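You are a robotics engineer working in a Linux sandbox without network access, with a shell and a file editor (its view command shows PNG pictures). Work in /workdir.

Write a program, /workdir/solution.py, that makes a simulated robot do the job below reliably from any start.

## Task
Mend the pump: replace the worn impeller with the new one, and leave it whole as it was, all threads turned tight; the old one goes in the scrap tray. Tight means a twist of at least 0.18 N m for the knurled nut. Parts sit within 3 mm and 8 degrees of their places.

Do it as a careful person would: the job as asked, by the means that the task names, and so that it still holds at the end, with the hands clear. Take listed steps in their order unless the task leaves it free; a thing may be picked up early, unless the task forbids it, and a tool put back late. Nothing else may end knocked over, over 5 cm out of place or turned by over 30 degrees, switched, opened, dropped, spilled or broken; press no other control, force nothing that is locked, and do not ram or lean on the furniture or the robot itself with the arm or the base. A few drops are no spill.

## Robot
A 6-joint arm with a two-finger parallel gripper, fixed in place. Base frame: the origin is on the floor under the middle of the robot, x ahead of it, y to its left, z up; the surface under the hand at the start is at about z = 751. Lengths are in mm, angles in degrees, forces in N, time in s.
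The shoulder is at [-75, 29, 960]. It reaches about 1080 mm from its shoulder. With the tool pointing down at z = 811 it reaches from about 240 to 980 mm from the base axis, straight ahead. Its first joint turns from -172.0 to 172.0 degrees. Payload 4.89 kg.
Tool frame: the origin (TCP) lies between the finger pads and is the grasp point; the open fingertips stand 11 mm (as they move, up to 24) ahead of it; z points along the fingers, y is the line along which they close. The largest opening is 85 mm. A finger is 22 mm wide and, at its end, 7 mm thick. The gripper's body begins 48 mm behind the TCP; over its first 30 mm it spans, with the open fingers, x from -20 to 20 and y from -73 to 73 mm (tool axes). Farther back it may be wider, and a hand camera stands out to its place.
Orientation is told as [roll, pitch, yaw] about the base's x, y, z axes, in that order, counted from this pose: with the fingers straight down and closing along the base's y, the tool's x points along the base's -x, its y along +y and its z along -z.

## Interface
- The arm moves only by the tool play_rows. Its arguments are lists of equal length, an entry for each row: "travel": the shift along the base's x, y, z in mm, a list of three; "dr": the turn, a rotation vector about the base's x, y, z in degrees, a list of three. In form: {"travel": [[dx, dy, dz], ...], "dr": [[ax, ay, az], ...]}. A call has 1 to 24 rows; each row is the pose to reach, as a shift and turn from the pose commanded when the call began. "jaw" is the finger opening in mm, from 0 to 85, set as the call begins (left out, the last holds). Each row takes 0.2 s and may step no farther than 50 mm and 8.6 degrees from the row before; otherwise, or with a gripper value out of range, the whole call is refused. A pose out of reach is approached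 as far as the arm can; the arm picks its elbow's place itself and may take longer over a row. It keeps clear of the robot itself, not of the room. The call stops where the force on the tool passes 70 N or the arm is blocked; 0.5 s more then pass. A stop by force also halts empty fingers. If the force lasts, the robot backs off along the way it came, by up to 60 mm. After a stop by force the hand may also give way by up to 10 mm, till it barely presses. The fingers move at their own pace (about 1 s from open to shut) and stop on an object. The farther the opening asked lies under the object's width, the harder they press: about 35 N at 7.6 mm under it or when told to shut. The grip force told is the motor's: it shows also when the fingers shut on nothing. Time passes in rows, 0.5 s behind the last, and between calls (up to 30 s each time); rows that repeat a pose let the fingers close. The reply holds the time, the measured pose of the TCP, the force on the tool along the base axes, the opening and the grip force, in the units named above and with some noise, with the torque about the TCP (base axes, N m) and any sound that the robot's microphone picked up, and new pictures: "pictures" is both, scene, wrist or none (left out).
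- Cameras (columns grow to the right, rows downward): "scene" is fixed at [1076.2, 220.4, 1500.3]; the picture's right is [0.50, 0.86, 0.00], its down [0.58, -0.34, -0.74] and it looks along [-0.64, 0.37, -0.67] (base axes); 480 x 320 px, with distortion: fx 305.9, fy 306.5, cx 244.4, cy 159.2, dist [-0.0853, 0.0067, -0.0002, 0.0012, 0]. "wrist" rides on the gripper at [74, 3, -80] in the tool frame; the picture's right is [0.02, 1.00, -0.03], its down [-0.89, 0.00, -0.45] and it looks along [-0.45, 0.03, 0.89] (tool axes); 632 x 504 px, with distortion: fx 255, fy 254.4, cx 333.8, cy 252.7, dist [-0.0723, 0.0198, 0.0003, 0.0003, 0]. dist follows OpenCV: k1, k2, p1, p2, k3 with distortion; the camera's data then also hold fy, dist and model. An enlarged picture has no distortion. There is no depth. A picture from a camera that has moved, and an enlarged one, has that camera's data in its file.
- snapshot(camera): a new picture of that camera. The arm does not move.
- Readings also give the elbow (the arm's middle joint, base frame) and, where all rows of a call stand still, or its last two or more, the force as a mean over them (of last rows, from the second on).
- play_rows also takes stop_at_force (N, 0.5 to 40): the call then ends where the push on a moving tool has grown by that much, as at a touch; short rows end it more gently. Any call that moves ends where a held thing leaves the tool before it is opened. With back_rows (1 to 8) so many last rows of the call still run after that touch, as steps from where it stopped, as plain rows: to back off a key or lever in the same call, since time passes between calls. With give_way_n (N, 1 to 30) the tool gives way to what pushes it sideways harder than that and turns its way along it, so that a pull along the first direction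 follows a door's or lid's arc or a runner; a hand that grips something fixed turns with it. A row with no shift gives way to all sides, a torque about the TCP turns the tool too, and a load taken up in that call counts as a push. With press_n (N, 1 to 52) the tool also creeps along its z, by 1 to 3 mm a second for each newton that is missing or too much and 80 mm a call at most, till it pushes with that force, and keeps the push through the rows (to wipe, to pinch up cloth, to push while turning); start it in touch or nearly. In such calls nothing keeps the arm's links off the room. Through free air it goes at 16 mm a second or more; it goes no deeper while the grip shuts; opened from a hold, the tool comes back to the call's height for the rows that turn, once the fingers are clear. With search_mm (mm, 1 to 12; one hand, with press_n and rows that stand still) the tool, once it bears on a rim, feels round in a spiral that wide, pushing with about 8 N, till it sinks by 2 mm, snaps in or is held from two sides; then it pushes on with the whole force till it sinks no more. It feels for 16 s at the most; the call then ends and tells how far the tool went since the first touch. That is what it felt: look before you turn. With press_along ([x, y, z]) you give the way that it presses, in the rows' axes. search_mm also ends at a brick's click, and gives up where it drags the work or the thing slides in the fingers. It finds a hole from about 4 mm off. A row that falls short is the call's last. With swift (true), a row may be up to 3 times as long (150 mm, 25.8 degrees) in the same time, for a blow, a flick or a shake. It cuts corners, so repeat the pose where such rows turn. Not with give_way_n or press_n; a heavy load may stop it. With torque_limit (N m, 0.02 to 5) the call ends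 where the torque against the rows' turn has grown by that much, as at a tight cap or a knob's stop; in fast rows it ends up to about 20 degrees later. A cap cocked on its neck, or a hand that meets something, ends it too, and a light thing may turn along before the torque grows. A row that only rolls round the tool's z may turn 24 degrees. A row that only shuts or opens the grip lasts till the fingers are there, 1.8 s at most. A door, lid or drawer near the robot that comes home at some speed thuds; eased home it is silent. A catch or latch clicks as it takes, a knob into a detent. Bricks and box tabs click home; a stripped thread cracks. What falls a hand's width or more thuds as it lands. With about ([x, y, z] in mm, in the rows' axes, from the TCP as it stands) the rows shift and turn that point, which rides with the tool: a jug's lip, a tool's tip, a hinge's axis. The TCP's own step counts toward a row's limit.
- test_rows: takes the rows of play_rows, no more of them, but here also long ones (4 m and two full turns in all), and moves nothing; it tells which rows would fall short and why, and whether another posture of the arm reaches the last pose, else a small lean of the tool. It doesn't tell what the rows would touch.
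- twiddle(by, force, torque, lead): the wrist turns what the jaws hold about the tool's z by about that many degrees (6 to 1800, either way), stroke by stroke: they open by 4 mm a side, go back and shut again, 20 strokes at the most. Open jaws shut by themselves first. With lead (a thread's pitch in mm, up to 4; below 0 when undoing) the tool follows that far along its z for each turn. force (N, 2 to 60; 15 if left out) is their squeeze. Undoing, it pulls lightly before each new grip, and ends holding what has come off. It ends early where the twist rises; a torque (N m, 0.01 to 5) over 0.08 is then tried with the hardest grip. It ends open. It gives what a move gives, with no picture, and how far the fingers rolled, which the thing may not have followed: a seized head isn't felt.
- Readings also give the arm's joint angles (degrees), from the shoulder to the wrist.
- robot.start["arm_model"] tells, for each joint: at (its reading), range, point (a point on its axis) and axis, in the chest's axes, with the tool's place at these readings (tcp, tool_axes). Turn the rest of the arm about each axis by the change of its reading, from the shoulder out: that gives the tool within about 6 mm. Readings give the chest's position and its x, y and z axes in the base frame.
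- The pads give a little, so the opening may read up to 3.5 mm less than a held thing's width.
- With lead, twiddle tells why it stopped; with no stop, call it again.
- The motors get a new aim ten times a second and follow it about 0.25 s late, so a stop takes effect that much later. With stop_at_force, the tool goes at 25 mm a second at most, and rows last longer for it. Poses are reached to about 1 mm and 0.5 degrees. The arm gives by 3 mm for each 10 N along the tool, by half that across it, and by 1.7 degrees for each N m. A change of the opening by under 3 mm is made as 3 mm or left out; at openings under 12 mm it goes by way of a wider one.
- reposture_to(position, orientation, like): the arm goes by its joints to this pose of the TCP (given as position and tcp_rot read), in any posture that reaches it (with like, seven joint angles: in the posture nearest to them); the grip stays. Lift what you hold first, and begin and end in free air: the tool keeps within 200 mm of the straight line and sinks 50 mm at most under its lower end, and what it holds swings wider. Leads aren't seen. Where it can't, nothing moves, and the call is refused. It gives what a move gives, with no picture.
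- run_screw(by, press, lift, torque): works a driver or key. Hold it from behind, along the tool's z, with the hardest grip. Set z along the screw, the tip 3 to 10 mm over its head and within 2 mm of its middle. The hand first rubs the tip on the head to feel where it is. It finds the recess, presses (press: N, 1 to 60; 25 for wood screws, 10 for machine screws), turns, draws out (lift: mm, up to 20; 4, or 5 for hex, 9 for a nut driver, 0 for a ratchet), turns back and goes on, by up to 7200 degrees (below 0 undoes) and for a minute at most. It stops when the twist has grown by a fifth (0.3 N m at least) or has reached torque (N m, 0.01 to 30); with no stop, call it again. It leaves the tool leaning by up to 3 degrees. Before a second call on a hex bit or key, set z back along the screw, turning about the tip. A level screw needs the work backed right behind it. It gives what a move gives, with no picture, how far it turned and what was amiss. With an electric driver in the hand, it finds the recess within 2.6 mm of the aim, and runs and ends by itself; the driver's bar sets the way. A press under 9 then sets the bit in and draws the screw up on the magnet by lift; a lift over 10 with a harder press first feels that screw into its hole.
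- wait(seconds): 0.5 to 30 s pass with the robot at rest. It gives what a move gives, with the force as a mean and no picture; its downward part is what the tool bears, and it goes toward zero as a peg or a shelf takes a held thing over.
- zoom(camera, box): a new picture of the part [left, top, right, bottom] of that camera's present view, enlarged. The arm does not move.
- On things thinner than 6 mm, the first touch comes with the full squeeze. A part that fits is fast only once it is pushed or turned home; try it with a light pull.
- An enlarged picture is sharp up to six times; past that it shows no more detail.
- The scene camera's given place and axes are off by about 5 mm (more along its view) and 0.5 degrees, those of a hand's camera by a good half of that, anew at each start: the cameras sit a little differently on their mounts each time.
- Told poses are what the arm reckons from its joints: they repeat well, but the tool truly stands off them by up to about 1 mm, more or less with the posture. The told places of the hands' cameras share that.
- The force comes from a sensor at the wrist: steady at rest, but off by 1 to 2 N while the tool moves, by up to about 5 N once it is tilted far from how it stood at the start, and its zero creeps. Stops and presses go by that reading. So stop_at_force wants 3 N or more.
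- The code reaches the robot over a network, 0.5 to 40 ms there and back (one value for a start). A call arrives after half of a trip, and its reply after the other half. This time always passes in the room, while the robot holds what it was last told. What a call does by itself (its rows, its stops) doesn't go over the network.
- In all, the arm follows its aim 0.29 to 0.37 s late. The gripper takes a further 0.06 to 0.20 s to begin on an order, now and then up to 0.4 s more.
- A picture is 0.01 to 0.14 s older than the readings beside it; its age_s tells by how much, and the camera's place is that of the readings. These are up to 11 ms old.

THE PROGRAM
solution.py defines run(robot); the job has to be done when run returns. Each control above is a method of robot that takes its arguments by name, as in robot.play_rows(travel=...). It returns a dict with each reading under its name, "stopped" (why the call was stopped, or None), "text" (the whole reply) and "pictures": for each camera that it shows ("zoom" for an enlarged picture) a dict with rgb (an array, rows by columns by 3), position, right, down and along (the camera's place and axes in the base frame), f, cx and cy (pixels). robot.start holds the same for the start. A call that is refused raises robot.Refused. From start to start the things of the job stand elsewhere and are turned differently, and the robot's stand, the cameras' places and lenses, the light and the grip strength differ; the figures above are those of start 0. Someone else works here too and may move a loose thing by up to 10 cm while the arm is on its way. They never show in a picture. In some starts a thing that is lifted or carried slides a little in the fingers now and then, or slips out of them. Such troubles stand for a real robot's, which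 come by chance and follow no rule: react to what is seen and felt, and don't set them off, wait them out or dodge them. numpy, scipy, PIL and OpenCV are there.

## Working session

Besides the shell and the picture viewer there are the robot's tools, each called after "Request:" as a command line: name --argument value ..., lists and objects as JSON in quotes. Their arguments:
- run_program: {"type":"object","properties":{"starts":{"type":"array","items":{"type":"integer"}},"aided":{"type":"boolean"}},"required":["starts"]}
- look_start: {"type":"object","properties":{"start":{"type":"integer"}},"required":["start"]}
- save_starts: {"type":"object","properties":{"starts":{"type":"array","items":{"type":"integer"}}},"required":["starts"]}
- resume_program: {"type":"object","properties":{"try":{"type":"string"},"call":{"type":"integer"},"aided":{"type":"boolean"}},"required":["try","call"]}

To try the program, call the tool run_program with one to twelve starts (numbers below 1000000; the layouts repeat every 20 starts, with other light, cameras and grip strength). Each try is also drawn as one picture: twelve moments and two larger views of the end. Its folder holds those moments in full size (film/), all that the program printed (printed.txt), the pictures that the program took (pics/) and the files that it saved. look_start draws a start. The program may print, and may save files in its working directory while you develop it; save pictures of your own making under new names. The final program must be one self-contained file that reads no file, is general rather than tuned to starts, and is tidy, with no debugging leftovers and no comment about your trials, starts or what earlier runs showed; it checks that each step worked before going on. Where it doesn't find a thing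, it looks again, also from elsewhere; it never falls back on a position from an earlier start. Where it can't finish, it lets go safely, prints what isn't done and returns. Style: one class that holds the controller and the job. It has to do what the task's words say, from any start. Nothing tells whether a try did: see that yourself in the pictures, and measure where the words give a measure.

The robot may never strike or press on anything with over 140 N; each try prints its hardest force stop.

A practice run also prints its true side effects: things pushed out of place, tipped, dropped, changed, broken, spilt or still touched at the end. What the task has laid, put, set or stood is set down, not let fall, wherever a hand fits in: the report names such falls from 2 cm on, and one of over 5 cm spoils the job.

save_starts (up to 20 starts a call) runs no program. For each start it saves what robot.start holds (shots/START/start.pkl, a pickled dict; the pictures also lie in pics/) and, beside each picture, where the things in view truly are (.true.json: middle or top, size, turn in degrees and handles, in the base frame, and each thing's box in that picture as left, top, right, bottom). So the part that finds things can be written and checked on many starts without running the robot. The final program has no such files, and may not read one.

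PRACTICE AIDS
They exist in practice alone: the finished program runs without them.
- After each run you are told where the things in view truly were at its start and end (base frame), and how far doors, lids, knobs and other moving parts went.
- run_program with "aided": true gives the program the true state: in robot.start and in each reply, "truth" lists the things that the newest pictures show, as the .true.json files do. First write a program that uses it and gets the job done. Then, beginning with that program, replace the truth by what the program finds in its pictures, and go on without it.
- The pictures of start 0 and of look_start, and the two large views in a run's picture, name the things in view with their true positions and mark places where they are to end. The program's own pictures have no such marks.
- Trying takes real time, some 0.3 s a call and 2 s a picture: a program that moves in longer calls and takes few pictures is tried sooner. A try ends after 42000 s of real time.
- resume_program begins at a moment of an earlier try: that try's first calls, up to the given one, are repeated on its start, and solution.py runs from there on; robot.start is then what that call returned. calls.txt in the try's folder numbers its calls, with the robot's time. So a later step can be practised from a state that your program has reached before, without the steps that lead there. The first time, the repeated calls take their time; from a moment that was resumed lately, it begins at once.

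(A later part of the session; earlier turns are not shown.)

```bash
cd /workdir && sed -n 1,480p src/40_job.py
```

```text
# ---------------------------------------------------------------- the job

FOUND = 0.35                # the share of the pump's edges that a picture has to bear out
GLIMPSED = 17               # the evidence that makes a place worth a second look
SNUG, TIGHT = 0.17, 0.28    # the nuts' twists in the first and in the last round
WRIST_SWING = 160.0         # how far the last joint is turned to either side
SHOULDER_SWING = 105.0      # farther round, the arm may meet the robot's body
ELBOW_ROOM = (270, 365)     # so it may with the wrist nearer in than this: straight ahead, and to the left
LEANS = range(-32, 57, 4)   # the leans at which the hand and its camera clear the table
LOOKOUT = 330.0             # the hand's height over the table while it searches
UPRIGHT_SPREAD = (3, 3, 3, 0.01, 0.01, 3)
FREE_SPREAD = (3, 3, 3, 4, 4, 4)


class PumpRepair:
    """Controller and job. A step that goes wrong raises RuntimeError and is begun again."""

    def __init__(self, robot):
        self.robot = robot
        self.reading, self.still = robot.start, True
        self.arm = self.measure_arm(robot.start)
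        self.mount_error = np.zeros(6)
        self.scale = 1.0
        self.pump = self.seat = self.tray = None
        self.table = ROUGH_TABLE_HEIGHT
        self.nuts, self.parts = [], []
        self.cover = self.worn = self.new = None
        self.held = self.in_hand = None

    # ------------------------------------------------------------ arm

    @staticmethod
    def measure_arm(start):
        """The arm's shoulder and the lengths of its links."""
        model = start["arm_model"]
        points, axes, tcp = (np.array(model[key], float) for key in ("point", "axis", "tcp"))
        links = np.cross([points[3] - points[1], points[4] - points[3]], axes[1])
        return SimpleNamespace(shoulder=points[0] + start["chest position"],
                               length=np.linalg.norm(links, axis=1).sum(),
                               sideways=abs((tcp - points[0]) @ axes[1]),
                               wrist=abs((points[6] - points[5]) @ axes[5]),
                               hand=abs((tcp - points[5]) @ axes[6]))

    @property
    def tool(self):
        turn = Rotation.from_euler("xyz", self.reading["tcp_rot"], degrees=True)
        return frame(turn.as_matrix() @ FINGERS_DOWN, self.reading["position"])

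    @property
    def wrist_angle(self):
        return self.reading["joint angles"][-1]

    def outward_yaw(self, position):
        """The hand's yaw at which its last joint is centred; the camera is then on the robot's side."""
        offset = position - self.arm.shoulder
        return bearing(offset) - np.degrees(np.arcsin(min(self.arm.sideways / np.hypot(*offset[:2]), 1)))

    def wrist_at(self, pose):
        """Where the last two axes cross at a pose of the tool, and the way that the last but one runs."""
        wrist = pose[:3, 3] - self.arm.hand * pose[:3, 2]
        return wrist, unit(np.cross(pose[:3, 2], heading(self.outward_yaw(wrist) + 90)))

    def wrist_angle_at(self, pose):
        x, y, _ = self.wrist_at(pose)[1] @ pose[:3, :3]
        return bearing((-x, y))

    def forearm_end(self, pose):
        wrist, axis = self.wrist_at(pose)
        return wrist - self.arm.wrist * axis

    def spare_reach(self, pose):
        return self.arm.length - 8 - np.linalg.norm(self.forearm_end(pose) - self.arm.shoulder)

    def spare_room(self, pose):
        """How much nearer the hand may come before the elbow meets the robot's body."""
        end = self.forearm_end(pose)
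        return level_distance(end, self.arm.shoulder) - np.interp(self.outward_yaw(end), (0, 40), ELBOW_ROOM)

    def within_reach(self, pose):
        """The pose, drawn in towards the robot as far as is needed."""
        inward = -heading(bearing(pose[:3, 3] - self.arm.shoulder))
        for _ in range(150):
            if self.spare_reach(pose) >= 0:
                break
            pose = shifted(pose, 3 * inward)
        return pose

    def overswing(self, pose):
        """By how much the first joint would stand too far round at a pose."""
        yaw = self.outward_yaw(self.wrist_at(pose)[0])
        return yaw - np.clip(yaw, -SHOULDER_SWING, SHOULDER_SWING)

    def swung(self, pose, share=1.0):
        """The pose, swung round towards the robot's front by a share of what is needed."""
        return upright(self.arm.shoulder, -share * self.overswing(pose)) @ shifted(pose, -self.arm.shoulder)

    def within_range(self, pose):
        """The nearest pose that the arm reaches without meeting the robot's body."""
        outward = heading(bearing(pose[:3, 3] - self.arm.shoulder))
        return self.within_reach(self.swung(shifted(pose, max(-self.spare_room(pose), 0) * outward)))

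    def play(self, shifts, turns, **options):
        """Plays rows and tells whether a touch or twist that was asked for stopped them."""
        self.reading = self.robot.play_rows(travel=np.asarray(shifts, float).tolist(),
                                            dr=np.asarray(turns, float).tolist(), **options)
        self.still = not (np.any(shifts) or np.any(turns) or options)
        stopped = self.reading["stopped"] or ""
        if self.held:
            self.held.pose = self.tool @ self.in_hand
            if self.reading["finger_gap"] < 0.4 * self.held.width or "left the tool" in stopped:
                part, self.held = self.held, None
                raise lost(part, "slipped out of the fingers")
        if stopped and not options.keys() & {"stop_at_force", "torque_limit", "press_n"}:
            raise RuntimeError(f"the arm was stopped ({stopped})")
        return bool(stopped)

    def rest(self, rows=1, **options):
        return self.play(np.zeros((rows, 3)), np.zeros((rows, 3)), **options)

    def move(self, *goals, step=35.0, **options):
        """Goes straight from pose to pose, step mm a row at most, and tells whether it was stopped."""
        path = [self.tool]
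        for goal in goals:
            path += glide(path[-1], goal, step)
        for first in range(0, len(path) - 1, 22):
            origin, *rows = path[first:first + 23]
            if self.play([row[:3, 3] - origin[:3, 3] for row in rows],
                         [rotation_vector(row[:3, :3] @ origin[:3, :3].T) for row in rows], **options):
                return True
            if "out of reach" in self.reading["text"] and np.linalg.norm(self.tool[:3, 3] - rows[-1][:3, 3]) > 15:
                raise RuntimeError("the arm does not get there")
        return False

    def settle(self, goal, within=0.8):
        """Goes to a pose in free air and works off what the move falls short by."""
        for _ in range(4):
            error = np.linalg.inv(goal) @ self.tool
            if (np.linalg.norm(error[:3, 3] * (1, 1, 0.5)) < within
                    and np.linalg.norm(rotation_vector(error[:3, :3])) < 0.65):
                return
            self.move(goal, step=10)

    def feel_to(self, goal, step=2.0, force=5):
        """Moves gently to a pose and tells whether the hand touched something first."""
        return self.move(goal, step=step, stop_at_force=force)

    def rise(self, height, step=10.0):
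        self.move(self.within_reach(shifted(self.tool, height * UP)), step=step)

    def roll(self, angle, advance=0.0, step=23.0, **options):
        """Turns about the tool's z (clockwise from above if positive) while advancing along it."""
        axis, count = self.tool[:3, 2], int(np.ceil(abs(angle) / step))
        for done in range(0, count, 24):
            shares = np.arange(1, min(24, count - done) + 1)[:, None] / count
            if self.play(shares * advance * axis, shares * angle * axis, **options):
                return True
        return False

    def clear_height(self):
        """The TCP's height at which the hand and what it holds pass over the pump and what lies on it."""
        if self.pump is None:
            return self.table + LOOKOUT
        tops = [heights_of(part, part.pose)[1] for part in self.parts
                if part.astray and part.pose is not None and part is not self.held]
        hang = self.held.radius if self.held and self.held.astray else 0
        return max([self.pump[2, 3] + KNOB_TOP * self.scale, *tops]) + 50 + hang

    def aloft(self, pose):
        return self.within_range(shifted(pose, max(self.clear_height() - pose[2, 3], 0) * UP))

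    def travel(self, goal):
        """Goes up, across and down to a pose."""
        if abs(self.overswing(self.tool)) > 3:
            self.move(*[self.swung(self.tool, share) for share in np.linspace(0.05, 1, 20)])
        way = []
        if level_distance(goal[:3, 3], self.tool[:3, 3]) > 30 or abs(self.wrist_angle_at(goal) - self.wrist_angle) > 30:
            start, end = self.aloft(self.tool), self.aloft(goal)
            way += [start, start] if start[2, 3] > self.tool[2, 3] + 5 else []
            way += self.way_round(start, end)
            way += [end, end] if end[2, 3] > goal[2, 3] + 5 else []
        self.move(*way, goal)

    def way_round(self, start, end):
        """Poses between two others that keep the hand in reach and off the robot, and its last joint in range."""
        def polar(pose):
            offset = pose[:3, 3] - self.arm.shoulder
            return np.array([np.hypot(*offset[:2]), bearing(offset), offset[2], self.wrist_angle_at(pose)])

        change, way = np.abs(polar(end) - polar(start)), [start]
        for radius, angle, rise, wrist in np.linspace(polar(start), polar(end),
                                                      int(max(change[1] / 25, change[3] / 120)) + 2)[1:-1]:
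            position = self.arm.shoulder + radius * heading(angle) + rise * UP
            way += glide(way[-1], self.within_range(pointing_down(position, self.outward_yaw(position) - wrist)), 34)
        return [self.within_reach(pose) for pose in (way + glide(way[-1], end, 34))[1:-1]]

    def set_jaw(self, gap):
        if abs(self.reading["finger_gap"] - gap) > 2:
            self.rest(jaw=float(min(gap, 85)))

    # ------------------------------------------------------------ seeing

    def look(self, centre=None, radius=None):
        """A wrist picture: the whole view, or enlarged on a ball round centre."""
        if not self.still:
            self.rest()
        if centre is None:
            picture = self.robot.snapshot(camera="wrist")["pictures"]["wrist"]
        else:
            picture = self.robot.zoom(camera="wrist", box=self.zoom_box(centre, radius))["pictures"]["zoom"]
        view = remounted(make_view(picture, self.tool, self.reading["finger_gap"]), self.mount_error)
        if self.held:
            view.screens.append((self.held.pose, self.held.model.solids + (0, 0, 2, -1, 8)))
        return view

    def zoom_box(self, centre, radius):
        """The part of the wrist camera's present view that holds a ball round centre."""
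        start = self.robot.start
        lens = start["pictures"]["wrist"]
        turn = Rotation.from_euler("xyz", start["tcp_rot"], degrees=True).as_matrix()
        as_at_start = apply(frame(turn @ FINGERS_DOWN, start["position"]) @ np.linalg.inv(self.tool), centre)
        offset = as_at_start - lens["position"] - turn @ FINGERS_DOWN @ self.mount_error[:3]
        depth = max(offset @ lens["along"], 20)
        slope = np.array([offset @ lens["right"], offset @ lens["down"]]) / depth
        square = slope @ slope
        pixel = slope * (1 + lens["dist"][0] * square + lens["dist"][1] * square ** 2) * lens["f"]
        size = np.array(lens["rgb"].shape[1::-1])
        half = size / 2 * np.clip(2 * radius * lens["f"] * np.sqrt(1 + square) / depth / size[1], 1 / 6, 1)
        middle = np.clip(pixel + (lens["cx"], lens["cy"]), half, size - half)
        return [int(round(value)) for value in (*(middle - half), *(middle + half))]

    def hover(self, point, height, back=0.0, turn=0.0):
        """Takes the hand to a height over a point, set back towards the camera's side."""
        yaw = self.outward_yaw(point) + turn
        self.travel(self.within_range(pointing_down(np.append(point[:2], height) - back * heading(yaw), yaw)))

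    def on_pump(self, point):
        return apply(self.pump, np.asarray(point) * self.scale)

    def pump_model(self):
        if not self.cover.on_pump:
            return open_pump_model(self.scale)
        return closed_pump_model(self.scale, [nut.lift if nut.on_pump else None for nut in self.nuts])

    def discover_pump(self):
        """Finds the pump roughly: where the scene camera suggests, else anywhere within reach."""
        scene = make_view(self.robot.snapshot(camera="scene")["pictures"]["scene"])
        ahead = bearing(self.tool[:3, 3] - self.arm.shoulder)
        sweep = [self.arm.shoulder + 680 * heading(yaw) for yaw in sorted(range(-120, 121, 20),
                                                                          key=lambda yaw: abs(yaw - ahead))]
        self.set_jaw(85)
        for place, radius in [(p, 70) for p in pump_candidates(scene, 3)] + [(p, 220) for p in sweep]:
            self.hover(place, self.table + LOOKOUT, back=-20)
            found = self.pump_in_view(self.look(), place, radius, 4.0)
            found = self.pump_in_view(self.look(found[0][:3, 3], 105), found[0][:3, 3], 12, 2.0)
            if found[1] > 1.4 * FOUND:
                return found[0], found[2]
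        raise RuntimeError("the pump is nowhere to be seen")

    @staticmethod
    def pump_in_view(view, place, radius, step):
        fits = []
        for scale in np.arange(0.92, 1.21, 0.04):
            guess = upright(np.append(place[:2], ROUGH_TABLE_HEIGHT + BOARD_THICKNESS + HOUSING_HEIGHT * scale))
            fits.append((*best_fit(view, closed_pump_model(scale, (1, 1, 1)), guess, radius, (4, 4, 8, 0.01, 0.01, 4),
                                   yaws=np.arange(0, 120, 1.25 * step), step=step), scale))
        return max(fits, key=lambda fit: fit[1])

    def survey(self):
        """Measures the pump's place and scale, and how the wrist camera sits, from several sides."""
        self.pump, self.mount_error = None, np.zeros(6)
        self.pump, self.scale = self.discover_pump()
        model, views, poses = closed_pump_model(self.scale, (1, 1, 1)), [], []
        for turn, higher in ((0, 90), (-110, 25), (110, 25), (20, 15)):
            self.hover(self.pump[:3, 3], self.clear_height() + higher, back=-30, turn=turn)
            views.append(self.look(self.on_pump(12 * UP), 88 * self.scale))
            if not poses:
                self.turn_to_outlet(views[0])
            pose, share = best_fit(views[-1], model, self.pump, 16, UPRIGHT_SPREAD, rises=range(-20, 21, 4), step=2.0)
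            if share < FOUND:
                raise RuntimeError("the pump is not where it was seen")
            poses.append(pose)
        lifts = self.calibrate(views, poses)
        self.touch_knob()
        self.table = self.pump[2, 3] - HOUSING_HEIGHT * self.scale - BOARD_THICKNESS
        self.nuts = [make_part(f"{which} nut", "nut", self.scale) for which in ("first", "second", "third")]
        self.cover = make_part("cover", "cover", self.scale)
        self.worn = make_part("worn impeller", "impeller", self.scale)
        self.new = make_part("new impeller", "impeller", self.scale)
        self.parts = [*self.nuts, self.cover, self.worn, self.new]
        self.new.on_pump, self.new.astray = False, True
        for nut, stud, lift in zip(self.nuts, STUDS, lifts):
            nut.stud, nut.lift = stud, max(lift, 0)

    def calibrate(self, views, poses):
        """Solves for the camera's mounting error, the pump's pose and scale, and the nuts' lifts."""
        marks = np.vstack([STUDS + (PLATE + NUT_TOP) * UP, -STUDS * 0.85 + PLATE * UP])

        def pump(x):
            return nudged(self.pump, np.array([*x[6:9], 0, 0, x[9]]))

        def mark_misses(x):
            points = apply(pump(x), marks * (self.scale + x[10]))
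            misses = [project(remounted(view, x[:6]), points) - project(view, apply(pose, marks * self.scale))
                      for view, pose in zip(views, poses)]
            return np.concatenate([np.ravel(misses), x[:6] / (4, 4, 0.01, 0.4, 0.4, 0.4)])

        def arrange(change):
            x = rough + change
            model = closed_pump_model(self.scale + x[10], x[11:])
            return [(remounted(view, x[:6]), model, pump(x)) for view in views]

        rough = np.append(least_squares(mark_misses, np.zeros(11), loss="soft_l1").x, np.ones(3))
        change, shares = fit_edges(arrange, (1, 1, 0.01, 0.3, 0.3, 0.3, 1, 1, 2, 1, 0.02, 1, 1, 1),
                                   reaches=(1.2, 0.8, 0.5, 0.4, 0.4))
        if min(shares) < FOUND:
            raise RuntimeError("the views of the pump do not agree")
        x = rough + change
        self.mount_error, self.pump, self.scale = x[:6], pump(x), self.scale + x[10]
        return x[11:]

    def touch_knob(self):
        """Feels the height of the cover's knob, and so learns how far back on the hand the camera sits."""
        self.set_jaw(0)
        top = self.on_pump(KNOB_TOP * UP)
        goal = pointing_down(top + fingertip(0) * UP, self.outward_yaw(top))
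        self.travel(shifted(goal, 15 * UP))
        if not self.feel_to(shifted(goal, -15 * UP), step=1.4, force=4):
            raise RuntimeError("the cover's knob is not where it was seen")
        error = self.tool[2, 3] - goal[2, 3]
        self.pump = shifted(self.pump, error * UP)
        self.mount_error[2] -= error
        self.rise(20)

    def turn_to_outlet(self, view):
        """Of the three turns that the studs allow, takes the one that puts the outlet pipe on blue."""
        pipe = np.array([[radius * heading(OUTLET_BEARING + side) - 10 * UP for radius in (70, 80, 90)]
                         for side in (-4, 0, 4)]) * self.scale
        self.pump = max((self.pump @ upright((0, 0, 0), yaw) for yaw in (0, 120, 240)),
                        key=lambda pose: blueness(colours_at(view, apply(pose, pipe))).mean())

    def sight_pump(self):
        """Measures anew where the pump stands, looking from higher up and from other sides if need be."""
        if not self.held:
            self.set_jaw(max(self.reading["finger_gap"], 40))
        for higher, turn in ((0, 0), (110, 0), (110, 70), (110, -70)):
            if higher:
                self.hover(self.pump[:3, 3], self.clear_height() + higher, back=-50, turn=turn)
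                view = self.look()
                pose, share = best_fit(view, self.pump_model(), self.pump, 140, (4, 4, 0.01, 0.01, 0.01, 4),
                                       yaws=range(-60, 60, 4), step=2.5)
                if share < 0.8 * FOUND:
                    continue
                self.pump = pose
            self.hover(self.pump[:3, 3], self.clear_height() + 10, back=-60 if self.held else -35, turn=turn)
            if self.refit_pump(self.look(self.on_pump(10 * UP), 80 * self.scale)):
                return
        raise RuntimeError("the pump is not to be seen")

    def refit_pump(self, view):
        """Tells whether a close view shows the pump; if so, updates its pose and those of the parts on it."""
        pose, share = best_fit(view, self.pump_model(), self.pump, 6, (3, 3, 0.01, 0.01, 0.01, 3), yaws=range(-6, 7, 2))
        if share > FOUND:
            self.pump = pose
            for part in self.parts:
                if part.on_pump:
                    part.pose = self.home_of(part)
        return share > FOUND

    def home_of(self, part):
        """The pose of a part in its place on the pump."""
        if part.kind == "nut":
            return upright(self.on_pump(part.stud + (PLATE + part.lift) * UP))
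        if part.kind == "cover":
            return self.pump
        return self.pump @ (frame(position=SHAFT_FOOT * self.scale * UP) if self.seat is None else self.seat)

    def sight(self, part, guess, radius=8, rises=(0,), any_yaw=False, keep_range=False):
        """Looks closely for a part near a guessed pose. Returns its pose, or None."""
        view = self.look(middle_of(part, guess), part.radius + radius + 4)
        if part is self.held:
            view.screens = []
        from_top = unit(view.camera[:3, 3] - guess[:3, 3]) @ guess[:3, 2] > 0.4
        yaws = range(0, part.period, 3) if any_yaw and part.period else range(-9, 10, 3)
        pose, share = best_fit(view, part.model if from_top else part.outline, guess, radius, FREE_SPREAD,
                               yaws if from_top and part.period else (0,), rises, step=1.5 if part.period else 1.0)
        if share < part.share:
            return None
        if keep_range:
            ray = unit(pose[:3, 3] - view.camera[:3, 3])
            pose = shifted(pose, (guess[:3, 3] - pose[:3, 3]) @ ray * ray)
        if part.kind == "impeller":
            bore = make_model(bore_edges(), scale=self.scale)
            pose = max((pose @ upright((0, 0, 0), yaw) for yaw in (0, 45 * from_top)),
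                       key=lambda turned: trace_edges(view, bore, turned, 0.7)[3].sum())
        return pose

    def search(self, part):
        """Finds a part however it lies, looking ever farther from where it was last."""
        centre = self.pump[:3, 3]
        last = centre + 200 * heading(self.outward_yaw(centre) - 60) if part.pose is None else part.pose[:3, 3]
        self.set_jaw(85)
        for shift, back, proof in ((0, -25, part.proof), (75, 40, 0.8 * part.proof)):
            patches = disc_grid(np.append(last[:2] + shift, self.table + BOARD_THICKNESS), 480, 150)
            patches = sorted(patches[np.abs(level_distance(patches, self.arm.shoulder) - 650) < 350],
                             key=lambda patch: level_distance(patch, last))
            patches.insert(0 if level_distance(last, centre) < 130 else 9, self.on_pump(10 * UP))
            for patch in patches:
                self.hover(patch, self.table + LOOKOUT, back=back)
                for middle in self.likely_places(part, patch + part.top / 2 * UP):
                    pose = self.identify(part, middle, proof)
                    if pose is not None:
                        return pose
        raise LookupError(f"the {part.name} is nowhere to be seen")

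    def twins_of(self, part):
        """The middles of the other parts of its kind."""
        return [middle_of(other, other.pose) for other in self.parts
                if other.kind == part.kind and other.pose is not None and not other.astray]

    def likely_places(self, part, centre):
        """The likeliest places of a part's middle in the level patch round centre."""
        view, step = self.look(centre, 110 + part.radius), np.sqrt(part.radius) / 2.8
        places, middles = disc_grid(centre, 110, step), []
        for twin in self.twins_of(part):
            apart = np.linalg.norm(project(view, places) - project(view, twin), axis=1)
            places = places[apart > 1.2 * part.radius * pixels_per_mm(view, twin)]
        for found, middle in glimpses(view, part, places, step):
            known = project(view, np.reshape(middles + self.twins_of(part), (-1, 3)))
            apart = np.linalg.norm(known - project(view, middle), axis=1) / pixels_per_mm(view, middle)
            if found > GLIMPSED and np.all(apart > 12):
                middles.append(middle)
        return middles[:3]

    def identify(self, part, middle, proof):
        """Looks at a place from several sides. Returns the pose of the part if it lies there, else None."""
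        outward, views = self.outward_yaw(middle), []
        aside = 0.5 * (self.table + LOOKOUT + 80 - middle[2])
        for offset in (*aside * heading(outward + np.array([90, 180, -90])), 0):
            self.hover(middle + offset, self.table + LOOKOUT, back=-55)
            views.append(self.look(middle, part.radius + 22))
        step = np.sqrt(part.radius) / 1.8
        places = disc_grid(middle, 5 * step, step, np.arange(-24, 25, 1.5 * step))
        poses = likely_poses(views, part.outline, all_attitudes(15), places, step, 8, part.top / 2 * UP)
        fits = [fit_from_afar(views, part.outline, pose) for pose in poses]
        if fits:
            likeliest, _ = max(fits, key=lambda fit: fit[1])
            fits.append(fit_from_afar(views, part.outline, end_for_end(part, likeliest)))
        for pose, found in sorted(fits, key=lambda fit: -fit[1]):
            if found < proof or not self.can_lie_at(part, pose):
                break
            if part.kind == "impeller" and looks_rusty(views[-1], part, pose) != (part is self.worn):
                break
            if part.period:
                pose = self.sight(part, pose, radius=3, any_yaw=True)
            if pose is not None:
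                return turned_like(part, pose)
        return None

    def can_lie_at(self, part, pose):
        """Tells that a pose is not inside a twin, the table or the pump."""
        middle, home = middle_of(part, pose), middle_of(part, self.home_of(part))
        sunk = part.period and level_distance(middle, home) < 30 and middle[2] < home[2] - 3
        return not (sunk or middle[2] < self.table
                    or any(np.linalg.norm(middle - twin) < 12 for twin in self.twins_of(part)))

    def find_tray(self):
        """Finds the scrap tray and measures it from above. Returns the middle of its floor."""
        centre = self.pump[:3, 3]
        around = [centre + 170 * heading(self.outward_yaw(centre) + turn) for turn in (120, 180, -120, 60, -60)]
        rim = self.table + BOARD_THICKNESS + TRAY_RIM
        for place in ([] if self.tray is None else [self.tray.middle]) + around:
            for _ in range(3):
                self.hover(place, self.table + LOOKOUT, back=-50)
                tray = red_tray(self.look(), np.append(place[:2], rim))
                if tray is None:
                    break
                if level_distance(tray.middle, place) < 15:
                    self.tray = tray
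                    return tray.middle + (TRAY_FLOOR - TRAY_RIM) * UP
                place = tray.middle
```

```bash
cd /workdir && sed -n 480,1046p src/40_job.py | cut -c1-140 | head -330
```

```text
                place = tray.middle
        raise RuntimeError("the scrap tray is nowhere to be seen")

    def obstacles(self, but):
        """Upright cylinders (x, y, radius, bottom, top) round all that is known to stand about, but one part."""
        closed = self.cover.on_pump and but is not self.cover
        pump = [(0, 0, 61, -HOUSING_HEIGHT, 24 - HOUSING_HEIGHT),
                (0, 0, HOUSING_RADIUS + 1, -HOUSING_HEIGHT, PLATE if closed else -12),
                *[(*radius * heading(OUTLET_BEARING)[:2], 17, -HOUSING_HEIGHT, 0) for radius in (72, 93)],
                *[(x, y, radius, -12, top) for x, y, _ in STUDS for radius, top in ((11, PLATE), (4, STUD_TOP))],
                *[(0, 0, KNOB_RADIUS, 0, KNOB_TOP)] * closed]
        leaflet = [(0, 450, 310 - 0.6 * height, -HOUSING_HEIGHT, height - 60) for height in range(0, 250, 50)]
        things = [(*self.on_pump((x, y, 0))[:2], radius * self.scale, *self.pump[2, 3] + np.multiply(ends, self.scale))
                  for x, y, radius, *ends in pump + leaflet]
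        things += [(*middle_of(part, part.pose)[:2], part.radius, *heights_of(part, part.pose)) for part in self.parts
                   if part is not but and part.pose is not None and (part.kind == "nut" or not part.on_pump)]
        if self.tray is not None:
            things += [(x, y, 5, self.table, z) for i in range(4)
                       for x, y, z in line(self.tray.corners[i - 1], self.tray.corners[i], 8)[0]]
        return np.array(things)

    def free_spot(self, part):
        """Looks for bare table near the pump, on the robot's side, with room for a part and the hand."""
        centre = np.append(self.pump[:2, 3], self.table)
        inward = -heading(bearing(centre - self.arm.shoulder))
        self.hover(centre + 115 * inward, self.clear_height() + 90)
        step = 4
        points = level_map(centre, 420, step)
        distance = level_distance(points, centre)
        near_side = (points - centre) @ inward > 0.25 * distance
        clutter = clutter_map(self.look(), points, near_side & (distance > 130) & (distance < 280))
        for x, y, radius, *_ in self.obstacles(part):
            clutter[level_distance(points, (x, y)) < radius + 5] = 3
        handy = near_side & (distance > 170) & (distance < 320) & (points[..., 0] > self.arm.shoulder[0] - 30)

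        def best(radius):
            cost = np.abs(distance - 190) / 1000 + 10 * ~handy
            for room, weight in ((max(radius + 15, 45), 4), (max(radius + 35, 65), 0.5)):
                disc = cv2.getStructuringElement(cv2.MORPH_ELLIPSE, (2 * int(room / step) + 1,) * 2)
                cost += weight * cv2.filter2D(clutter, -1, disc / disc.sum())
            return points[np.unravel_index(cost.argmin(), cost.shape)]

        if part is not self.cover and self.cover.on_pump and self.worn.on_pump:
            clutter[level_distance(points, best(self.cover.radius)) < self.cover.radius] = 3
        return best(part.radius)

    # ------------------------------------------------------------ handling

    def awkwardness(self, tool, gap, obstacles):
        """How badly a pose of the tool, and the way to it, suit the arm's range and the things around."""
        hand, floor = hand_points(gap), self.table + BOARD_THICKNESS
        near = obstacles[level_distance(obstacles, tool[:3, 3]) - obstacles[:, 2] < 200]
        way = [tool, backed(tool, 35), shifted(backed(tool, 35), 60 * UP)]
        points = np.concatenate([apply(pose, hand) for pose in way])[:, None]
        rooms = np.max([level_distance(points, near) - near[:, 2], near[:, 3] - points[..., 2],
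                        points[..., 2] - near[:, 4]], 0).min(0)
        crowding = 0.4 * np.clip(25 - rooms.min(initial=25), 0, 21) ** 2 + 150 * np.maximum(3 - rooms, 0).sum()
        low = (max(floor + 3 - apply(tool, hand[hand[:, 2] < -45])[:, 2].min(), 0)
               + max(floor + 75 - self.forearm_end(tool)[2], 0))
        short = max(-self.spare_reach(tool), -self.spare_reach(way[1]), 0)
        cramped = max(-self.spare_room(tool), 0) + 40 * abs(self.overswing(way[1]))
        turn = abs(self.wrist_angle_at(tool))
        return crowding + 200 * (low + short) + 5 * cramped + 0.1 * turn + 1000 * (turn > 150)

    def choose_grip(self, part):
        """The grip (yaw, lean, roll, aside) that is squarest to a part, of those that the arm has room for."""
        obstacles = self.obstacles(part)
        obstacles = obstacles[(obstacles[:, 4] > heights_of(part, part.pose)[0] + 3) & (not part.on_pump)]
        if part.kind == "nut" and part.astray:
            options = [*product(part.grip_yaws, range(-176, 181, 4), [0], (0, -6, 6)),
                       *product(part.grip_yaws, [0], (-90, 90), (0, -6, 6))]
        else:
            options = product(part.grip_yaws, range(-92, 93, 4), [0], [0])
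        best, least = None, np.inf
        for yaw, lean, roll, aside in sorted(options, key=lambda option: np.abs(option[1:]).sum()):
            tool = grip_on(part, part.pose, yaw, lean, roll, aside)
            across, between, along = apply(np.linalg.inv(tool) @ part.pose, part.pinch * UP)
            off_pads = np.maximum([along + 2 - fingertip(part.width), abs(across) - 8, 3 * abs(between) - 9], 0).sum()
            failures = sum(np.trace(tool[:3, :3].T @ failed) > 2.75 for failed in part.failed_grips)
            cost = (4 * abs(lean) + 4 * max(LEANS[0] - lean, lean - LEANS[-1], 0) + 10 * abs(roll) + 15 * abs(aside)
                    + 150 * off_pads + 400 * failures)
            if cost < least and tool[2, 2] < -0.5:
                cost += self.awkwardness(tool, part.width + 16, obstacles)
                if cost < least:
                    best, least = (yaw, lean, roll, aside), cost
        if least > 5000:
            raise RuntimeError(f"the {part.name} lies so that the fingers cannot get at it")
        return best

    def grasp(self, part):
        """Sets the fingers round a part, looking again on the way, and shuts them."""
        part.pose = levelled(part.pose, 3)
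        grip = self.choose_grip(part)
        goal = grip_on(part, part.pose, *grip)
        self.set_jaw(part.width + 16)
        if part.astray:
            part.failed_grips.append(goal[:3, :3])
            self.travel(self.aloft(backed(goal, 35)))
            self.approach(backed(goal, 35), part)
        else:
            self.travel(backed(goal, 35))
        tumbled = tilt_of(part.pose) > 30
        pose = self.sight(part, part.pose, 4 if tumbled else 8, rises=np.linspace(-3, 3, 5), keep_range=tumbled)
        if pose is None:
            raise lost(part, "is no longer where it was seen")
        turn = bearing(part.pose[:3, 0] @ pose[:3, :3])
        part.pose = levelled(pose, 3)
        goal = grip_on(part, part.pose, grip[0] + 45 * round(turn / 45), *grip[1:])
        self.settle(backed(goal, part.top - part.pinch + part.depth + 4))
        self.approach(goal, part)
        self.settle(goal)
        self.shut_on(part)
        part.failed_grips.clear()
        self.hold(part)

    def approach(self, goal, part):
        if self.feel_to(goal, step=4.5) and np.linalg.norm(self.tool[:3, 3] - goal[:3, 3]) > 2.5:
            self.move(backed(self.tool, 20), step=10)
            raise lost(part, "was not reached, for the hand met something")

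    def shut_on(self, part):
        self.rest(jaw=0)
        if not 0.5 * part.width < self.reading["finger_gap"] < part.width + 4:
            self.set_jaw(part.width + 16)
            raise lost(part, "is not between the fingers")

    def hold(self, part):
        self.held, self.in_hand = part, np.linalg.inv(self.tool) @ part.pose

    def pick_up(self, part):
        """Takes a part that lies loose, on the pump or off it."""
        self.grasp(part)
        bottom = heights_of(part, part.pose)[0]
        if bottom > self.table + 80:
            goal = shifted(self.tool, max(self.on_pump(STUD_TOP * UP)[2] + 6 - bottom, 10) * UP)
        else:
            goal = backed(self.tool, 30)
        part.on_pump = False
        if self.feel_to(goal, step=2.5 if bottom > self.table + 80 else 5, force=12):
            self.release()
            if level_distance(part.pose[:3, 3], self.home_of(part)[:3, 3]) < 3 and tilt_of(part.pose) < 5:
                part.on_pump, part.astray = True, False
            raise RuntimeError(f"the {part.name} sticks")

    def check_hold(self):
        """Measures how the held part sits in the fingers."""
        part = self.held
        pose = self.sight(part, part.pose, radius=5, rises=range(-10, 5, 2))
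        if pose is None:
            raise lost(part, "is not to be seen in the fingers")
        part.pose = pose
        self.hold(part)

    def release(self):
        part, self.held = self.held, None
        self.rest(jaw=float(part.width + 14))

    def carrying_pose(self, target, yaws=(0,)):
        """The tool's pose that brings the held part to a target, turned by the handiest of some yaws."""
        poses = [target @ upright((0, 0, 0), yaw) @ np.linalg.inv(self.in_hand) for yaw in yaws]
        return min(poses, key=lambda pose: abs(self.wrist_angle_at(pose)))

    def resting_pose(self, spot, yaw, lean):
        """The tool's pose, at about this yaw and lean, when the held part or the fingers touch down at a spot."""
        part = self.held
        pose = levelled(pointing_down(spot, yaw, lean) @ self.in_hand, 3 if part.astray else 10)
        pose = shifted(pose, spot - (*middle_of(part, pose)[:2], heights_of(part, pose)[0]))
        return above(spot[2], pose @ np.linalg.inv(self.in_hand), part.width)

    def set_down(self, spot, lowest):
        """Lowers the held part, as upright as may be, until it rests at spot or, failing that, as low as lowest."""
        part, obstacles = self.held, self.obstacles(self.held)
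        lean = min(LEANS, key=lambda lean: tilt_of(pointing_down(spot, 0, lean) @ self.in_hand) + 0.2 * abs(lean))
        yaw = min(range(0, 360, 15),
                  key=lambda yaw: self.awkwardness(self.resting_pose(spot, yaw, lean), part.width + 14, obstacles))
        self.travel(shifted(self.resting_pose(spot, yaw, lean), 50 * UP))
        if not part.astray:
            self.check_hold()
        goal = self.resting_pose(spot, yaw, lean)
        self.settle(shifted(goal, 48 * UP))
        touched = self.feel_to(shifted(goal, 8 * UP), step=5)
        if not (touched or self.feel_to(shifted(goal, (lowest - spot[2] - 12) * UP))):
            raise RuntimeError(f"there is nothing under the {part.name}")
        if self.tool[2, 3] > goal[2, 3] + (14 if part.astray else 4):
            raise RuntimeError(f"something is in the way under the {part.name}")
        self.release()
        self.move(backed(self.tool, 35), step=10)
        pose = self.sight(part, part.pose) if tilt_of(part.pose) < 12 else None
        part.astray = pose is None or tilt_of(pose) > 12
        if not part.astray:
            part.pose = pose

    def park(self, spot=None):
        self.set_down(self.free_spot(self.held) if spot is None else spot, self.table)

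    def turn_over(self, part):
        """Takes an overturned disc by its rim, swings it through under the hand and lays it down again."""
        spot, obstacles, gap = self.free_spot(part), self.obstacles(part), 30
        high = self.clear_height() + 2 * part.radius

        def handiest(pose, sides):
            grips = [(rim_grip(part, pose, yaw, side), 55 * pose[:3, :3] @ heading(yaw), side)
                     for yaw, side in product(range(0, 360, 15), sides)]
            return min(grips, key=lambda grip: self.awkwardness(grip[0], gap, obstacles) - 100 * grip[0][2, 3])

        grip, outward, side = handiest(part.pose, (1, -1))
        self.set_jaw(gap)
        self.travel(self.aloft(shifted(grip, outward)))
        self.approach(shifted(grip, outward), part)
        self.approach(grip, part)
        self.rest(jaw=0)
        self.rise(high - grip[2, 3])
        if self.reading["finger_gap"] < 1:
            raise lost(part, "is not between the fingers")
        self.hover(spot, high)
        part.pose = upright(spot)
        goal, outward, _ = handiest(upright(spot + 24 * UP), [-side])
        self.travel(shifted(goal, (high - goal[2, 3]) * UP))
        self.feel_to(goal, step=4.5)
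        self.set_jaw(gap)
        self.feel_to(goal, step=4.5)
        self.move(shifted(self.tool, outward), step=5)

    def retrieve(self, part):
        """Sees to it that a stray part stands upright, clear of the pump; one that lies is turned up in stages."""
        for _ in range(6):
            if self.held is not part:
                part.pose = self.search(part)
                if tilt_of(part.pose) < 8 and level_distance(part.pose[:3, 3], self.pump[:3, 3]) > 160:
                    part.astray = False
                elif tilt_of(part.pose) > 120 and part.kind != "nut":
                    self.turn_over(part)
                else:
                    self.pick_up(part)
            if self.held is part:
                self.park()
            if not part.astray:
                return
        raise RuntimeError(f"the {part.name} does not come to stand upright")

    def fetch(self, part):
        """Ends with a loose part held squarely; one that is held askew is set down and taken again."""
        for _ in range(3):
            if part.astray:
                self.retrieve(part)
            if self.held is not part:
                self.pick_up(part)
            self.check_hold()
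            pinch = apply(self.in_hand, part.pinch * UP)
            if tilt_of(self.in_hand) > 173 and abs(pinch[0]) < 5 and pinch[2] < fingertip(part.width) - 1:
                return
            self.park()
        raise RuntimeError(f"the {part.name} does not sit squarely in the fingers")

    def bring_over_home(self, part, height, yaws=(0,)):
        self.sight_pump()
        self.fetch(part)
        self.travel(shifted(self.carrying_pose(self.home_of(part), yaws), height * UP))

    def line_up(self, target, height, yaws=(0,)):
        """Brings the held part exactly to a height over a target. Returns the tool's pose at the target."""
        self.check_hold()
        goal = self.carrying_pose(target, yaws)
        self.settle(shifted(goal, height * UP), within=0.45)
        return goal

    def touch_down(self, goal):
        if not self.feel_to(shifted(goal, -10 * UP), step=1.5):
            raise RuntimeError(f"the {self.held.name} met nothing at its place")

    def press_down(self, force, **options):
        self.rest(12, press_n=force, press_along=[0, 0, -1], **options)

    def lower_onto(self, goal, length):
        """Lowers the held part over a pin of this length, feeling round for it if the part lands on top."""
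        part = self.held

        def went_down():
            self.check_hold()
            return part.pose[2, 3] < self.home_of(part)[2, 3] + length / 2

        self.touch_down(goal)
        if not went_down():
            self.press_down(8, search_mm=3)
            if not went_down():
                raise RuntimeError(f"the {part.name} does not go down into its place")

    # ------------------------------------------------------------ threads

    def nut_grip(self, nut, wrist_angle=0):
        """The tool's pose at a nut on its stud; the higher the nut sits, the deeper it is taken."""
        home = shifted(self.home_of(nut), -0.3 * nut.lift * UP)
        return grip_on(nut, home, self.outward_yaw(home[:3, 3]) - wrist_angle)

    def reach_for_nut(self, nut):
        """Sets the open fingers round a nut on its stud."""
        self.sight_pump()
        goal = self.nut_grip(nut)
        self.set_jaw(nut.width + 13)
        self.travel(backed(goal, 28))
        self.approach(goal, nut)

    def regrip_nut(self, nut, wrist_angle):
        """Opens, swings the wrist back and shuts on the nut again."""
        self.set_jaw(nut.width + 12)
        if abs(wrist_angle - self.wrist_angle) > 3:
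            self.roll(wrist_angle - self.wrist_angle)
        self.settle(self.nut_grip(nut, wrist_angle))
        self.shut_on(nut)

    def turn_nut(self, nut, angle, **options):
        """Turns the gripped nut, following its thread. Tells whether its twist stopped the turn."""
        before = self.wrist_angle
        stopped = self.roll(angle, angle / 360 * THREAD_PITCH * self.scale, **options)
        turns = (self.wrist_angle - before) / 360
        nut.lift = float(np.clip(nut.lift - turns * THREAD_PITCH, 0, max(THREAD_LENGTH, nut.lift)))
        return stopped

    def comes_free(self):
        """Pulls lightly on the gripped nut and tells whether it follows."""
        start = self.tool
        if not self.feel_to(shifted(start, 5 * UP), step=1.0, force=4):
            return self.tool[2, 3] > start[2, 3] + 3.5
        return False

    def unscrew(self, nut):
        """Ends with the nut held, free of its thread."""
        self.reach_for_nut(nut)
        self.regrip_nut(nut, 0)
        self.turn_nut(nut, -30, step=6)
```

```bash
cd /workdir && sed -n 810,1046p src/40_job.py
```

```text
        for _ in range(12):
            nut.pose = self.home_of(nut)
            self.in_hand = np.linalg.inv(self.tool) @ nut.pose
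            if nut.lift >= THREAD_LENGTH and self.comes_free():
                self.held, nut.on_pump = nut, False
                return
            self.turn_nut(nut, -WRIST_SWING - self.wrist_angle)
            self.regrip_nut(nut, WRIST_SWING)
            self.turn_nut(nut, -self.wrist_angle)
        raise RuntimeError(f"the {nut.name} does not come off")

    def put_on_stud(self, nut):
        """Sets a nut over the plain tip of its stud, down to the start of the thread."""
        nut.lift = THREAD_LENGTH
        plain, yaws = (STUD_TOP - PLATE - THREAD_LENGTH) * self.scale, range(0, 360, 5)
        self.bring_over_home(nut, plain + 24, yaws)
        stud = self.on_pump(nut.stud)
        view = self.look(stud + 12 * UP, 20)
        seen, share = best_fit(view, stud_model(self.scale, view.camera[:3, 3] - stud), upright(stud), 1.5,
                               (1, 1, 0.01, 0.01, 0.01, 0.01), step=0.5)
        if share < FOUND:
            raise RuntimeError(f"the {nut.name}'s stud is not where it was seen")
        home = shifted(self.home_of(nut), seen[:3, 3] - stud)
        self.lower_onto(self.line_up(home, plain + 5, yaws), plain)
        nut.on_pump, nut.lift = True, nut.lift + (nut.pose[2, 3] - home[2, 3]) / self.scale
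        self.release()

    def run_down(self, nut):
        """Turns a nut that sits on its stud down to its seat, slowly over the last turn."""
        for stroke in range(14):
            self.regrip_nut(nut, -WRIST_SWING)
            push = {} if stroke else {"press_n": 4}
            quick = min((nut.lift - 1.0) / THREAD_PITCH * 360, 2 * WRIST_SWING)
            stopped = quick > 20 and self.turn_nut(nut, quick, torque_limit=0.1, **push)
            if not stopped and self.wrist_angle < WRIST_SWING - 20:
                stopped = self.turn_nut(nut, WRIST_SWING - self.wrist_angle, step=7, torque_limit=0.1)
            if stopped and self.twist_up(nut, SNUG):
                return
        raise RuntimeError(f"the {nut.name} does not come to its seat")

    def twist_up(self, nut, twist):
        """Turns a nut on in small steps until it resists with this twist. Tells whether it does."""
        self.set_jaw(nut.width + 12)
        zero, twists = [], [0.0]
        for _ in range(3):
            self.rest()
            zero.append(self.reading["ft_torque"][2])
        self.regrip_nut(nut, min(self.wrist_angle, WRIST_SWING - 60))
        for _ in range(28):
            self.roll(2)
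            twists.append(self.reading["ft_torque"][2] - np.mean(zero))
            if np.mean(twists[-2:]) >= twist:
                return True
        return False

    def leave_nut(self, nut):
        self.set_jaw(nut.width + 14)
        self.rise(25)

    # ------------------------------------------------------------ steps

    def take_off(self, part):
        """Takes a nut or the cover off the pump and lays it on the table."""
        if part.on_pump:
            spot = self.free_spot(part)
            if part.kind == "nut":
                self.unscrew(part)
            else:
                self.sight_pump()
                self.pick_up(part)
            self.park(spot)
        elif self.held is part:
            self.park()

    def pull_worn_impeller(self):
        """Notes how the worn impeller sits on the square shaft, and pulls it off."""
        worn = self.worn
        self.sight_pump()
        pose = self.sight(worn, self.home_of(worn), radius=3, rises=range(0, 16, 3), any_yaw=True)
        if pose is None:
            worn.on_pump = self.seat is None
            raise lost(worn, "is not to be seen in the pump")
        worn.pose = pose
        if self.seat is None:
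            seat = np.linalg.inv(self.pump) @ pose
            self.seat = upright(seat[2, 3] * UP, bearing(seat[:3, 0]))
        self.grasp(worn)
        self.rise((STUD_TOP - SHAFT_FOOT) * self.scale + 8, step=3)
        worn.on_pump = False

    def scrap_worn_impeller(self):
        """Sees to it that the worn impeller stands in the tray, wherever it is now."""
        if self.worn.on_pump:
            self.pull_worn_impeller()
        elif self.held is not self.worn:
            if self.is_scrapped():
                return
            self.fetch(self.worn)
        self.set_down(self.find_tray(), self.table + TRAY_FLOOR)
        if not self.is_scrapped():
            raise RuntimeError("the worn impeller is not in the tray")

    def is_scrapped(self):
        """Looks whether the worn impeller stands on the tray's floor."""
        floor = self.find_tray()
        room = self.tray.width / 2 - self.worn.radius
        pose = self.sight(self.worn, upright(floor), 1.4 * room + 3, rises=(-BOARD_THICKNESS, 0), any_yaw=True)
        if pose is None or tilt_of(pose) > 8:
            return False
        self.worn.pose, self.worn.astray = pose, False
        return True

    def fit_new_impeller(self):
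        """Sets the new impeller on the shaft, turned as the worn one was, and presses it home."""
        new, yaws = self.new, range(0, 360, 90)
        if new.on_pump:
            self.grasp(new)
        else:
            self.bring_over_home(new, (STUD_TOP - SHAFT_FOOT) * self.scale + 12, yaws)
            goal = self.line_up(self.home_of(new), SHAFT_LENGTH * self.scale + 5, yaws)
            self.touch_down(goal)
            self.press_down(20)
            if self.tool[2, 3] - goal[2, 3] > (SHAFT_LENGTH - 3) * self.scale:
                raise RuntimeError("the new impeller does not go onto the shaft")
            new.on_pump = True
        for force in (35, 48):
            self.press_down(force)
            pose = self.sight(new, self.home_of(new), radius=2, rises=range(0, 20, 2))
            if pose is not None and pose[2, 3] < self.home_of(new)[2, 3] + 0.7:
                break
        self.press_down(3)
        self.release()
        self.rise(40)
        self.sight_pump()
        self.check_home(new)

    def check_home(self, part):
        """Looks whether a part sits in its place on the pump."""
        home = self.home_of(part)
        pose = self.sight(part, home, radius=4, rises=range(0, 22, 3))
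        if pose is None:
            part.on_pump = False
            raise lost(part, "is not to be seen in its place")
        part.pose, error = pose, np.linalg.inv(home) @ pose
        turned = wrapped(bearing(error[:3, 0]), part.period)
        if np.linalg.norm(error[:3, 3]) > 1.8 or tilt_of(error) > 4 or abs(turned) > 6:
            raise lost(part, "is not home")

    def refit_cover(self):
        """Lowers the cover over the studs, turned as it was."""
        studs = STUD_TOP * self.scale
        self.bring_over_home(self.cover, studs + 14)
        self.lower_onto(self.line_up(self.pump, studs + 5), studs)
        self.release()
        self.rise(40)
        self.check_home(self.cover)
        self.cover.on_pump = True

    def screw_on(self, nut):
        """Puts a nut on its stud and turns it snug; one that jams early is taken off again."""
        if nut.on_pump:
            self.reach_for_nut(nut)
        else:
            self.put_on_stud(nut)
        self.run_down(nut)
        self.leave_nut(nut)
        if nut.lift > 2.2:
            self.unscrew(nut)
            raise RuntimeError(f"the {nut.name} jammed above its seat")
        nut.lift = 0.0

    def tighten(self, nut):
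        self.reach_for_nut(nut)
        tight = self.twist_up(nut, TIGHT)
        self.leave_nut(nut)
        if not tight:
            raise RuntimeError(f"the {nut.name} is not tight")

    # ------------------------------------------------------------ the whole

    def plan(self):
        """The steps in their order, each with the words for it."""
        def for_nuts(words, action):
            return [(f"{words} nut {i + 1}", lambda i=i: action(self.nuts[i])) for i in range(len(STUDS))]

        return [("find the pump", self.survey),
                ("find the new impeller and the tray", self.find_tray),
                *for_nuts("take off", self.take_off),
                ("take off the cover", lambda: self.take_off(self.cover)),
                ("put the worn impeller in the tray", self.scrap_worn_impeller),
                ("fit the new impeller", self.fit_new_impeller),
                ("put the cover back", self.refit_cover),
                *for_nuts("screw on", self.screw_on),
                *for_nuts("tighten", self.tighten),
                ("see that the worn impeller is still in the tray", self.scrap_worn_impeller)]

    def attempt(self, words, action, tries=12):
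        """Gathers any stray parts and does a step, again if it goes wrong. Tells whether it was done."""
        for _ in range(tries):
            try:
                for part in self.parts:
                    if part.astray:
                        self.retrieve(part)
                action()
                return True
            except (RuntimeError, ValueError, cv2.error, self.robot.Refused) as trouble:
                print(f"{words}: {trouble}")
                self.back_off()
            except LookupError as trouble:
                print(f"{words}: {trouble}")
                break
        return False

    def back_off(self):
        """Gets the hand clear, letting go first of anything that is fast on the pump."""
        try:
            if self.held and self.held.on_pump:
                self.release()
            elif not self.held and self.reading["gripper_force"] > 5:
                self.set_jaw(self.reading["finger_gap"] + 14)
            self.rise(max(self.clear_height() - self.tool[2, 3], 0))
        except (RuntimeError, self.robot.Refused) as trouble:
            print(f"backing off: {trouble}")

    def run(self):
        """Does the steps as far as it can, lets go, and prints what is left."""
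        steps = self.plan()
        while steps and self.attempt(*steps[0]):
            steps.pop(0)
        if self.held:
            self.attempt("let go", lambda: self.held and self.park())
        self.back_off()
        print("Not done: " + "; ".join(words for words, _ in steps) if steps else "The pump is mended.")


def run(robot):
    PumpRepair(robot).run()
```

```bash
cd /workdir && ls runs | tail -30; ls runs/025_start146 | head; grep -n -i "robot's body\|out of reach" runs/025_start146/calls.txt | head -20; cat runs/025_start146/printed.txt; cat dev/wrap.py; cat dev/build.sh
```

```text
023_start127
023_start128
023_start129
023_start130
023_start131
023_start132
023_start133
023_start134
024_start77
024_start78
024_start79
024_start81
024_start83
024_start85
024_start88
024_start90
025_start135
025_start136
025_start137
025_start138
025_start139
025_start140
025_start141
025_start142
025_start143
025_start144
025_start145
025_start146
026_start143
026_start146
calls.txt
film
film.png
pics
printed.txt
solution.py
take off nut 2: the second nut slipped out of the fingers
take off nut 3: the arm does not get there
take off nut 3: the arm does not get there
take off nut 3: the arm does not get there
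take off nut 3: the arm does not get there
take off nut 3: the arm does not get there
take off nut 3: the arm does not get there
take off nut 3: the arm does not get there
take off nut 3: the third nut slipped out of the fingers
take off nut 3: the arm does not get there
take off nut 3: the arm does not get there
take off nut 3: the third nut is nowhere to be seen
Not done: take off nut 3; take off the cover; put the worn impeller in the tray; fit the new impeller; put the cover back; screw on nut 1; screw on nut 2; screw on nut 3; tighten nut 1; tighten nut 2; tighten nut 3; see that the worn impeller is still in the tray


# ======== development wrapper ========
import pickle as _pk, time as _tm, traceback as _tb
np.set_printoptions(precision=2, suppress=True, linewidth=200)
_LOG = []
def _log(*a): _LOG.append(' '.join(str(x) for x in a))
def _ps(p): return 'None' if p is None else '%s yaw %.1f tilt %.1f' % (p[:3,3], bearing(p[:3,0]), tilt_of(p))
class _Rec:
    def __init__(s, r): s._r = r; s.start = r.start; s.Refused = r.Refused; s.calls = []; s.truth = None; s.npic = 0
    def __getattr__(s, name):
        def call(**kw):
            try: rep = getattr(s._r, name)(**kw)
            except s.Refused as e:
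                _log('   REFUSED', name, e); s.calls.append((name, kw, str(e))); raise
            if rep.get('t', 0) > 3200: raise TimeoutError('dev cap')
            slim = dict(rep); slim['pictures'] = {k: {a: b for a, b in v.items() if a != 'rgb'} for k, v in (rep.get('pictures') or {}).items()}
            s.calls.append((name, kw, slim))
            if slim['pictures']: s.truth = rep.get('truth'); s.npic += 1; _log('  c%d' % len(s.calls), name, 'pic', s.npic, kw.get('box', ''))
            else:
                extra = [l for l in rep['text'].split('\n') if not l.startswith(('t:', 'position', 'tcp_rot', 'contact_f', 'ft_t', 'finger_gap', 'gripper_f', 'joint', 'elbow', 'chest', 'mean force', 'truth'))]
                _log('  c%d' % len(s.calls), 't', rep['t'], len(kw.get('travel', [])), np.round(kw['travel'][-1], 1), np.round(kw['dr'][-1], 1), {k: v for k, v in kw.items() if k not in ('travel', 'dr')} or '', '->', rep['position'], rep['tcp_rot'], 'j', rep['joint angles'][-1], 'F', rep['contact_force'], 'Tz', rep['ft_torque'][2], 'gap', rep['finger_gap'], rep['gripper_force'], ' | '.join(e[:150] for e in extra))
            return rep
        return call
def _hook(job, rec):
    def wrap(name, after=None):
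        f = getattr(job, name, None)
        if f is None: return
        def g(*a, **k):
            _log('>', name, *[getattr(x, 'name', x if isinstance(x, (str, float, int)) else '') for x in a])
            try: r = f(*a, **k)
            except RuntimeError as e:
                _log('!', name, e); raise
            if after: _log('<', name, after(r, *a))
            return r
        setattr(job, name, g)
    def truth(part, pose):
        if pose is None or not rec.truth: return ''
        c = apply(pose, part.top/2*UP); key = {'nut': 'nut', 'cover': 'cover'}.get(part.kind, part.name)
        T = [t for t in rec.truth if key in t['name']]
        if not T: return ''
        t = min(T, key=lambda t: np.linalg.norm(c-t['centre'])); tc = np.array(t['centre'])
        if part.kind == 'cover': tc = tc - 9.6*job.scale*heading(t['yaw']+90)
        return 'ERR %s yaw %.1f tilt %s' % (c-tc, wrapped(bearing(pose[:3,0])-t['yaw'], part.period or 1e-9), t['tilt'])
    wrap('sight', lambda r, part, *a: '%s %s %s' % (part.name, _ps(r), truth(part, r)))
    wrap('survey', lambda r: 'mount %s scale %.4f pump %s table %.1f' % (job.mount_error, job.scale, _ps(job.pump), job.table))
    wrap('sight_pump', lambda r: '%s lifts %s' % (_ps(job.pump), np.array([n.lift for n in job.nuts])))
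    wrap('find_tray', lambda r: (job.tray.middle, job.tray.width)); wrap('free_spot', lambda r, p: r); wrap('is_scrapped', lambda r: r); wrap('comes_free', lambda r: r); wrap('twist_up', lambda r, *a: r)
    wrap('check_hold', lambda r: 'in_hand %s' % _ps(job.in_hand)); wrap('choose_grip', lambda r, p: r); wrap('likely_places', lambda r, p, c: '%s %s' % (c, r))
    wrap('identify', lambda r, part, *a: '%s %s %s' % (part.name, _ps(r), truth(part, r)))
    for n in 'attempt find grasp set_down fetch line_up unscrew put_on_stud lower_onto run_down check_home back_off search retrieve pick_up turn_over'.split(): wrap(n)
    global best_fit, fit_from_afar
    fa = fit_from_afar
    def fit_from_afar(*a):
        r = fa(*a); _log('    afar', _ps(r[0]), round(r[1])); return r
    bf = best_fit
    def best_fit(view, model, guess, *a, **k):
        t = _tm.process_time(); r = bf(view, model, guess, *a, **k); _log('    fit pic', rec.npic, 'n', len(model.points), _ps(r[0]), 'share %.2f' % r[1], '%.1fs' % (_tm.process_time()-t))
        rec.fits.append(dict(pic=rec.npic, model=model, guess=guess, pose=r[0], share=r[1], camera=view.camera, tool=view.tool, gap=view.gap, screens=view.screens, a=a, k=k, truth=rec.truth)); return r
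def run(robot):
    rec = _Rec(robot); rec.fits = []; job = PumpRepair(rec); _hook(job, rec)
    try: _main(job, rec)
    except Exception: print(_tb.format_exc()[-900:])
    finally:
        _pk.dump(dict(start=robot.start, calls=rec.calls, fits=rec.fits), open('rec.pkl', 'wb')); open('log.txt', 'w').write('\n'.join(_LOG)+'\n')
def _main(job, rec): job.run()
#!/bin/bash
# build.sh final | dev [extra files]
cd /workdir; cat src/*.py > solution.py
if [ "$1" != final ]; then shift; cat dev/wrap.py "$@" >> solution.py; fi
python3 -m py_compile solution.py && wc -l solution.py
```

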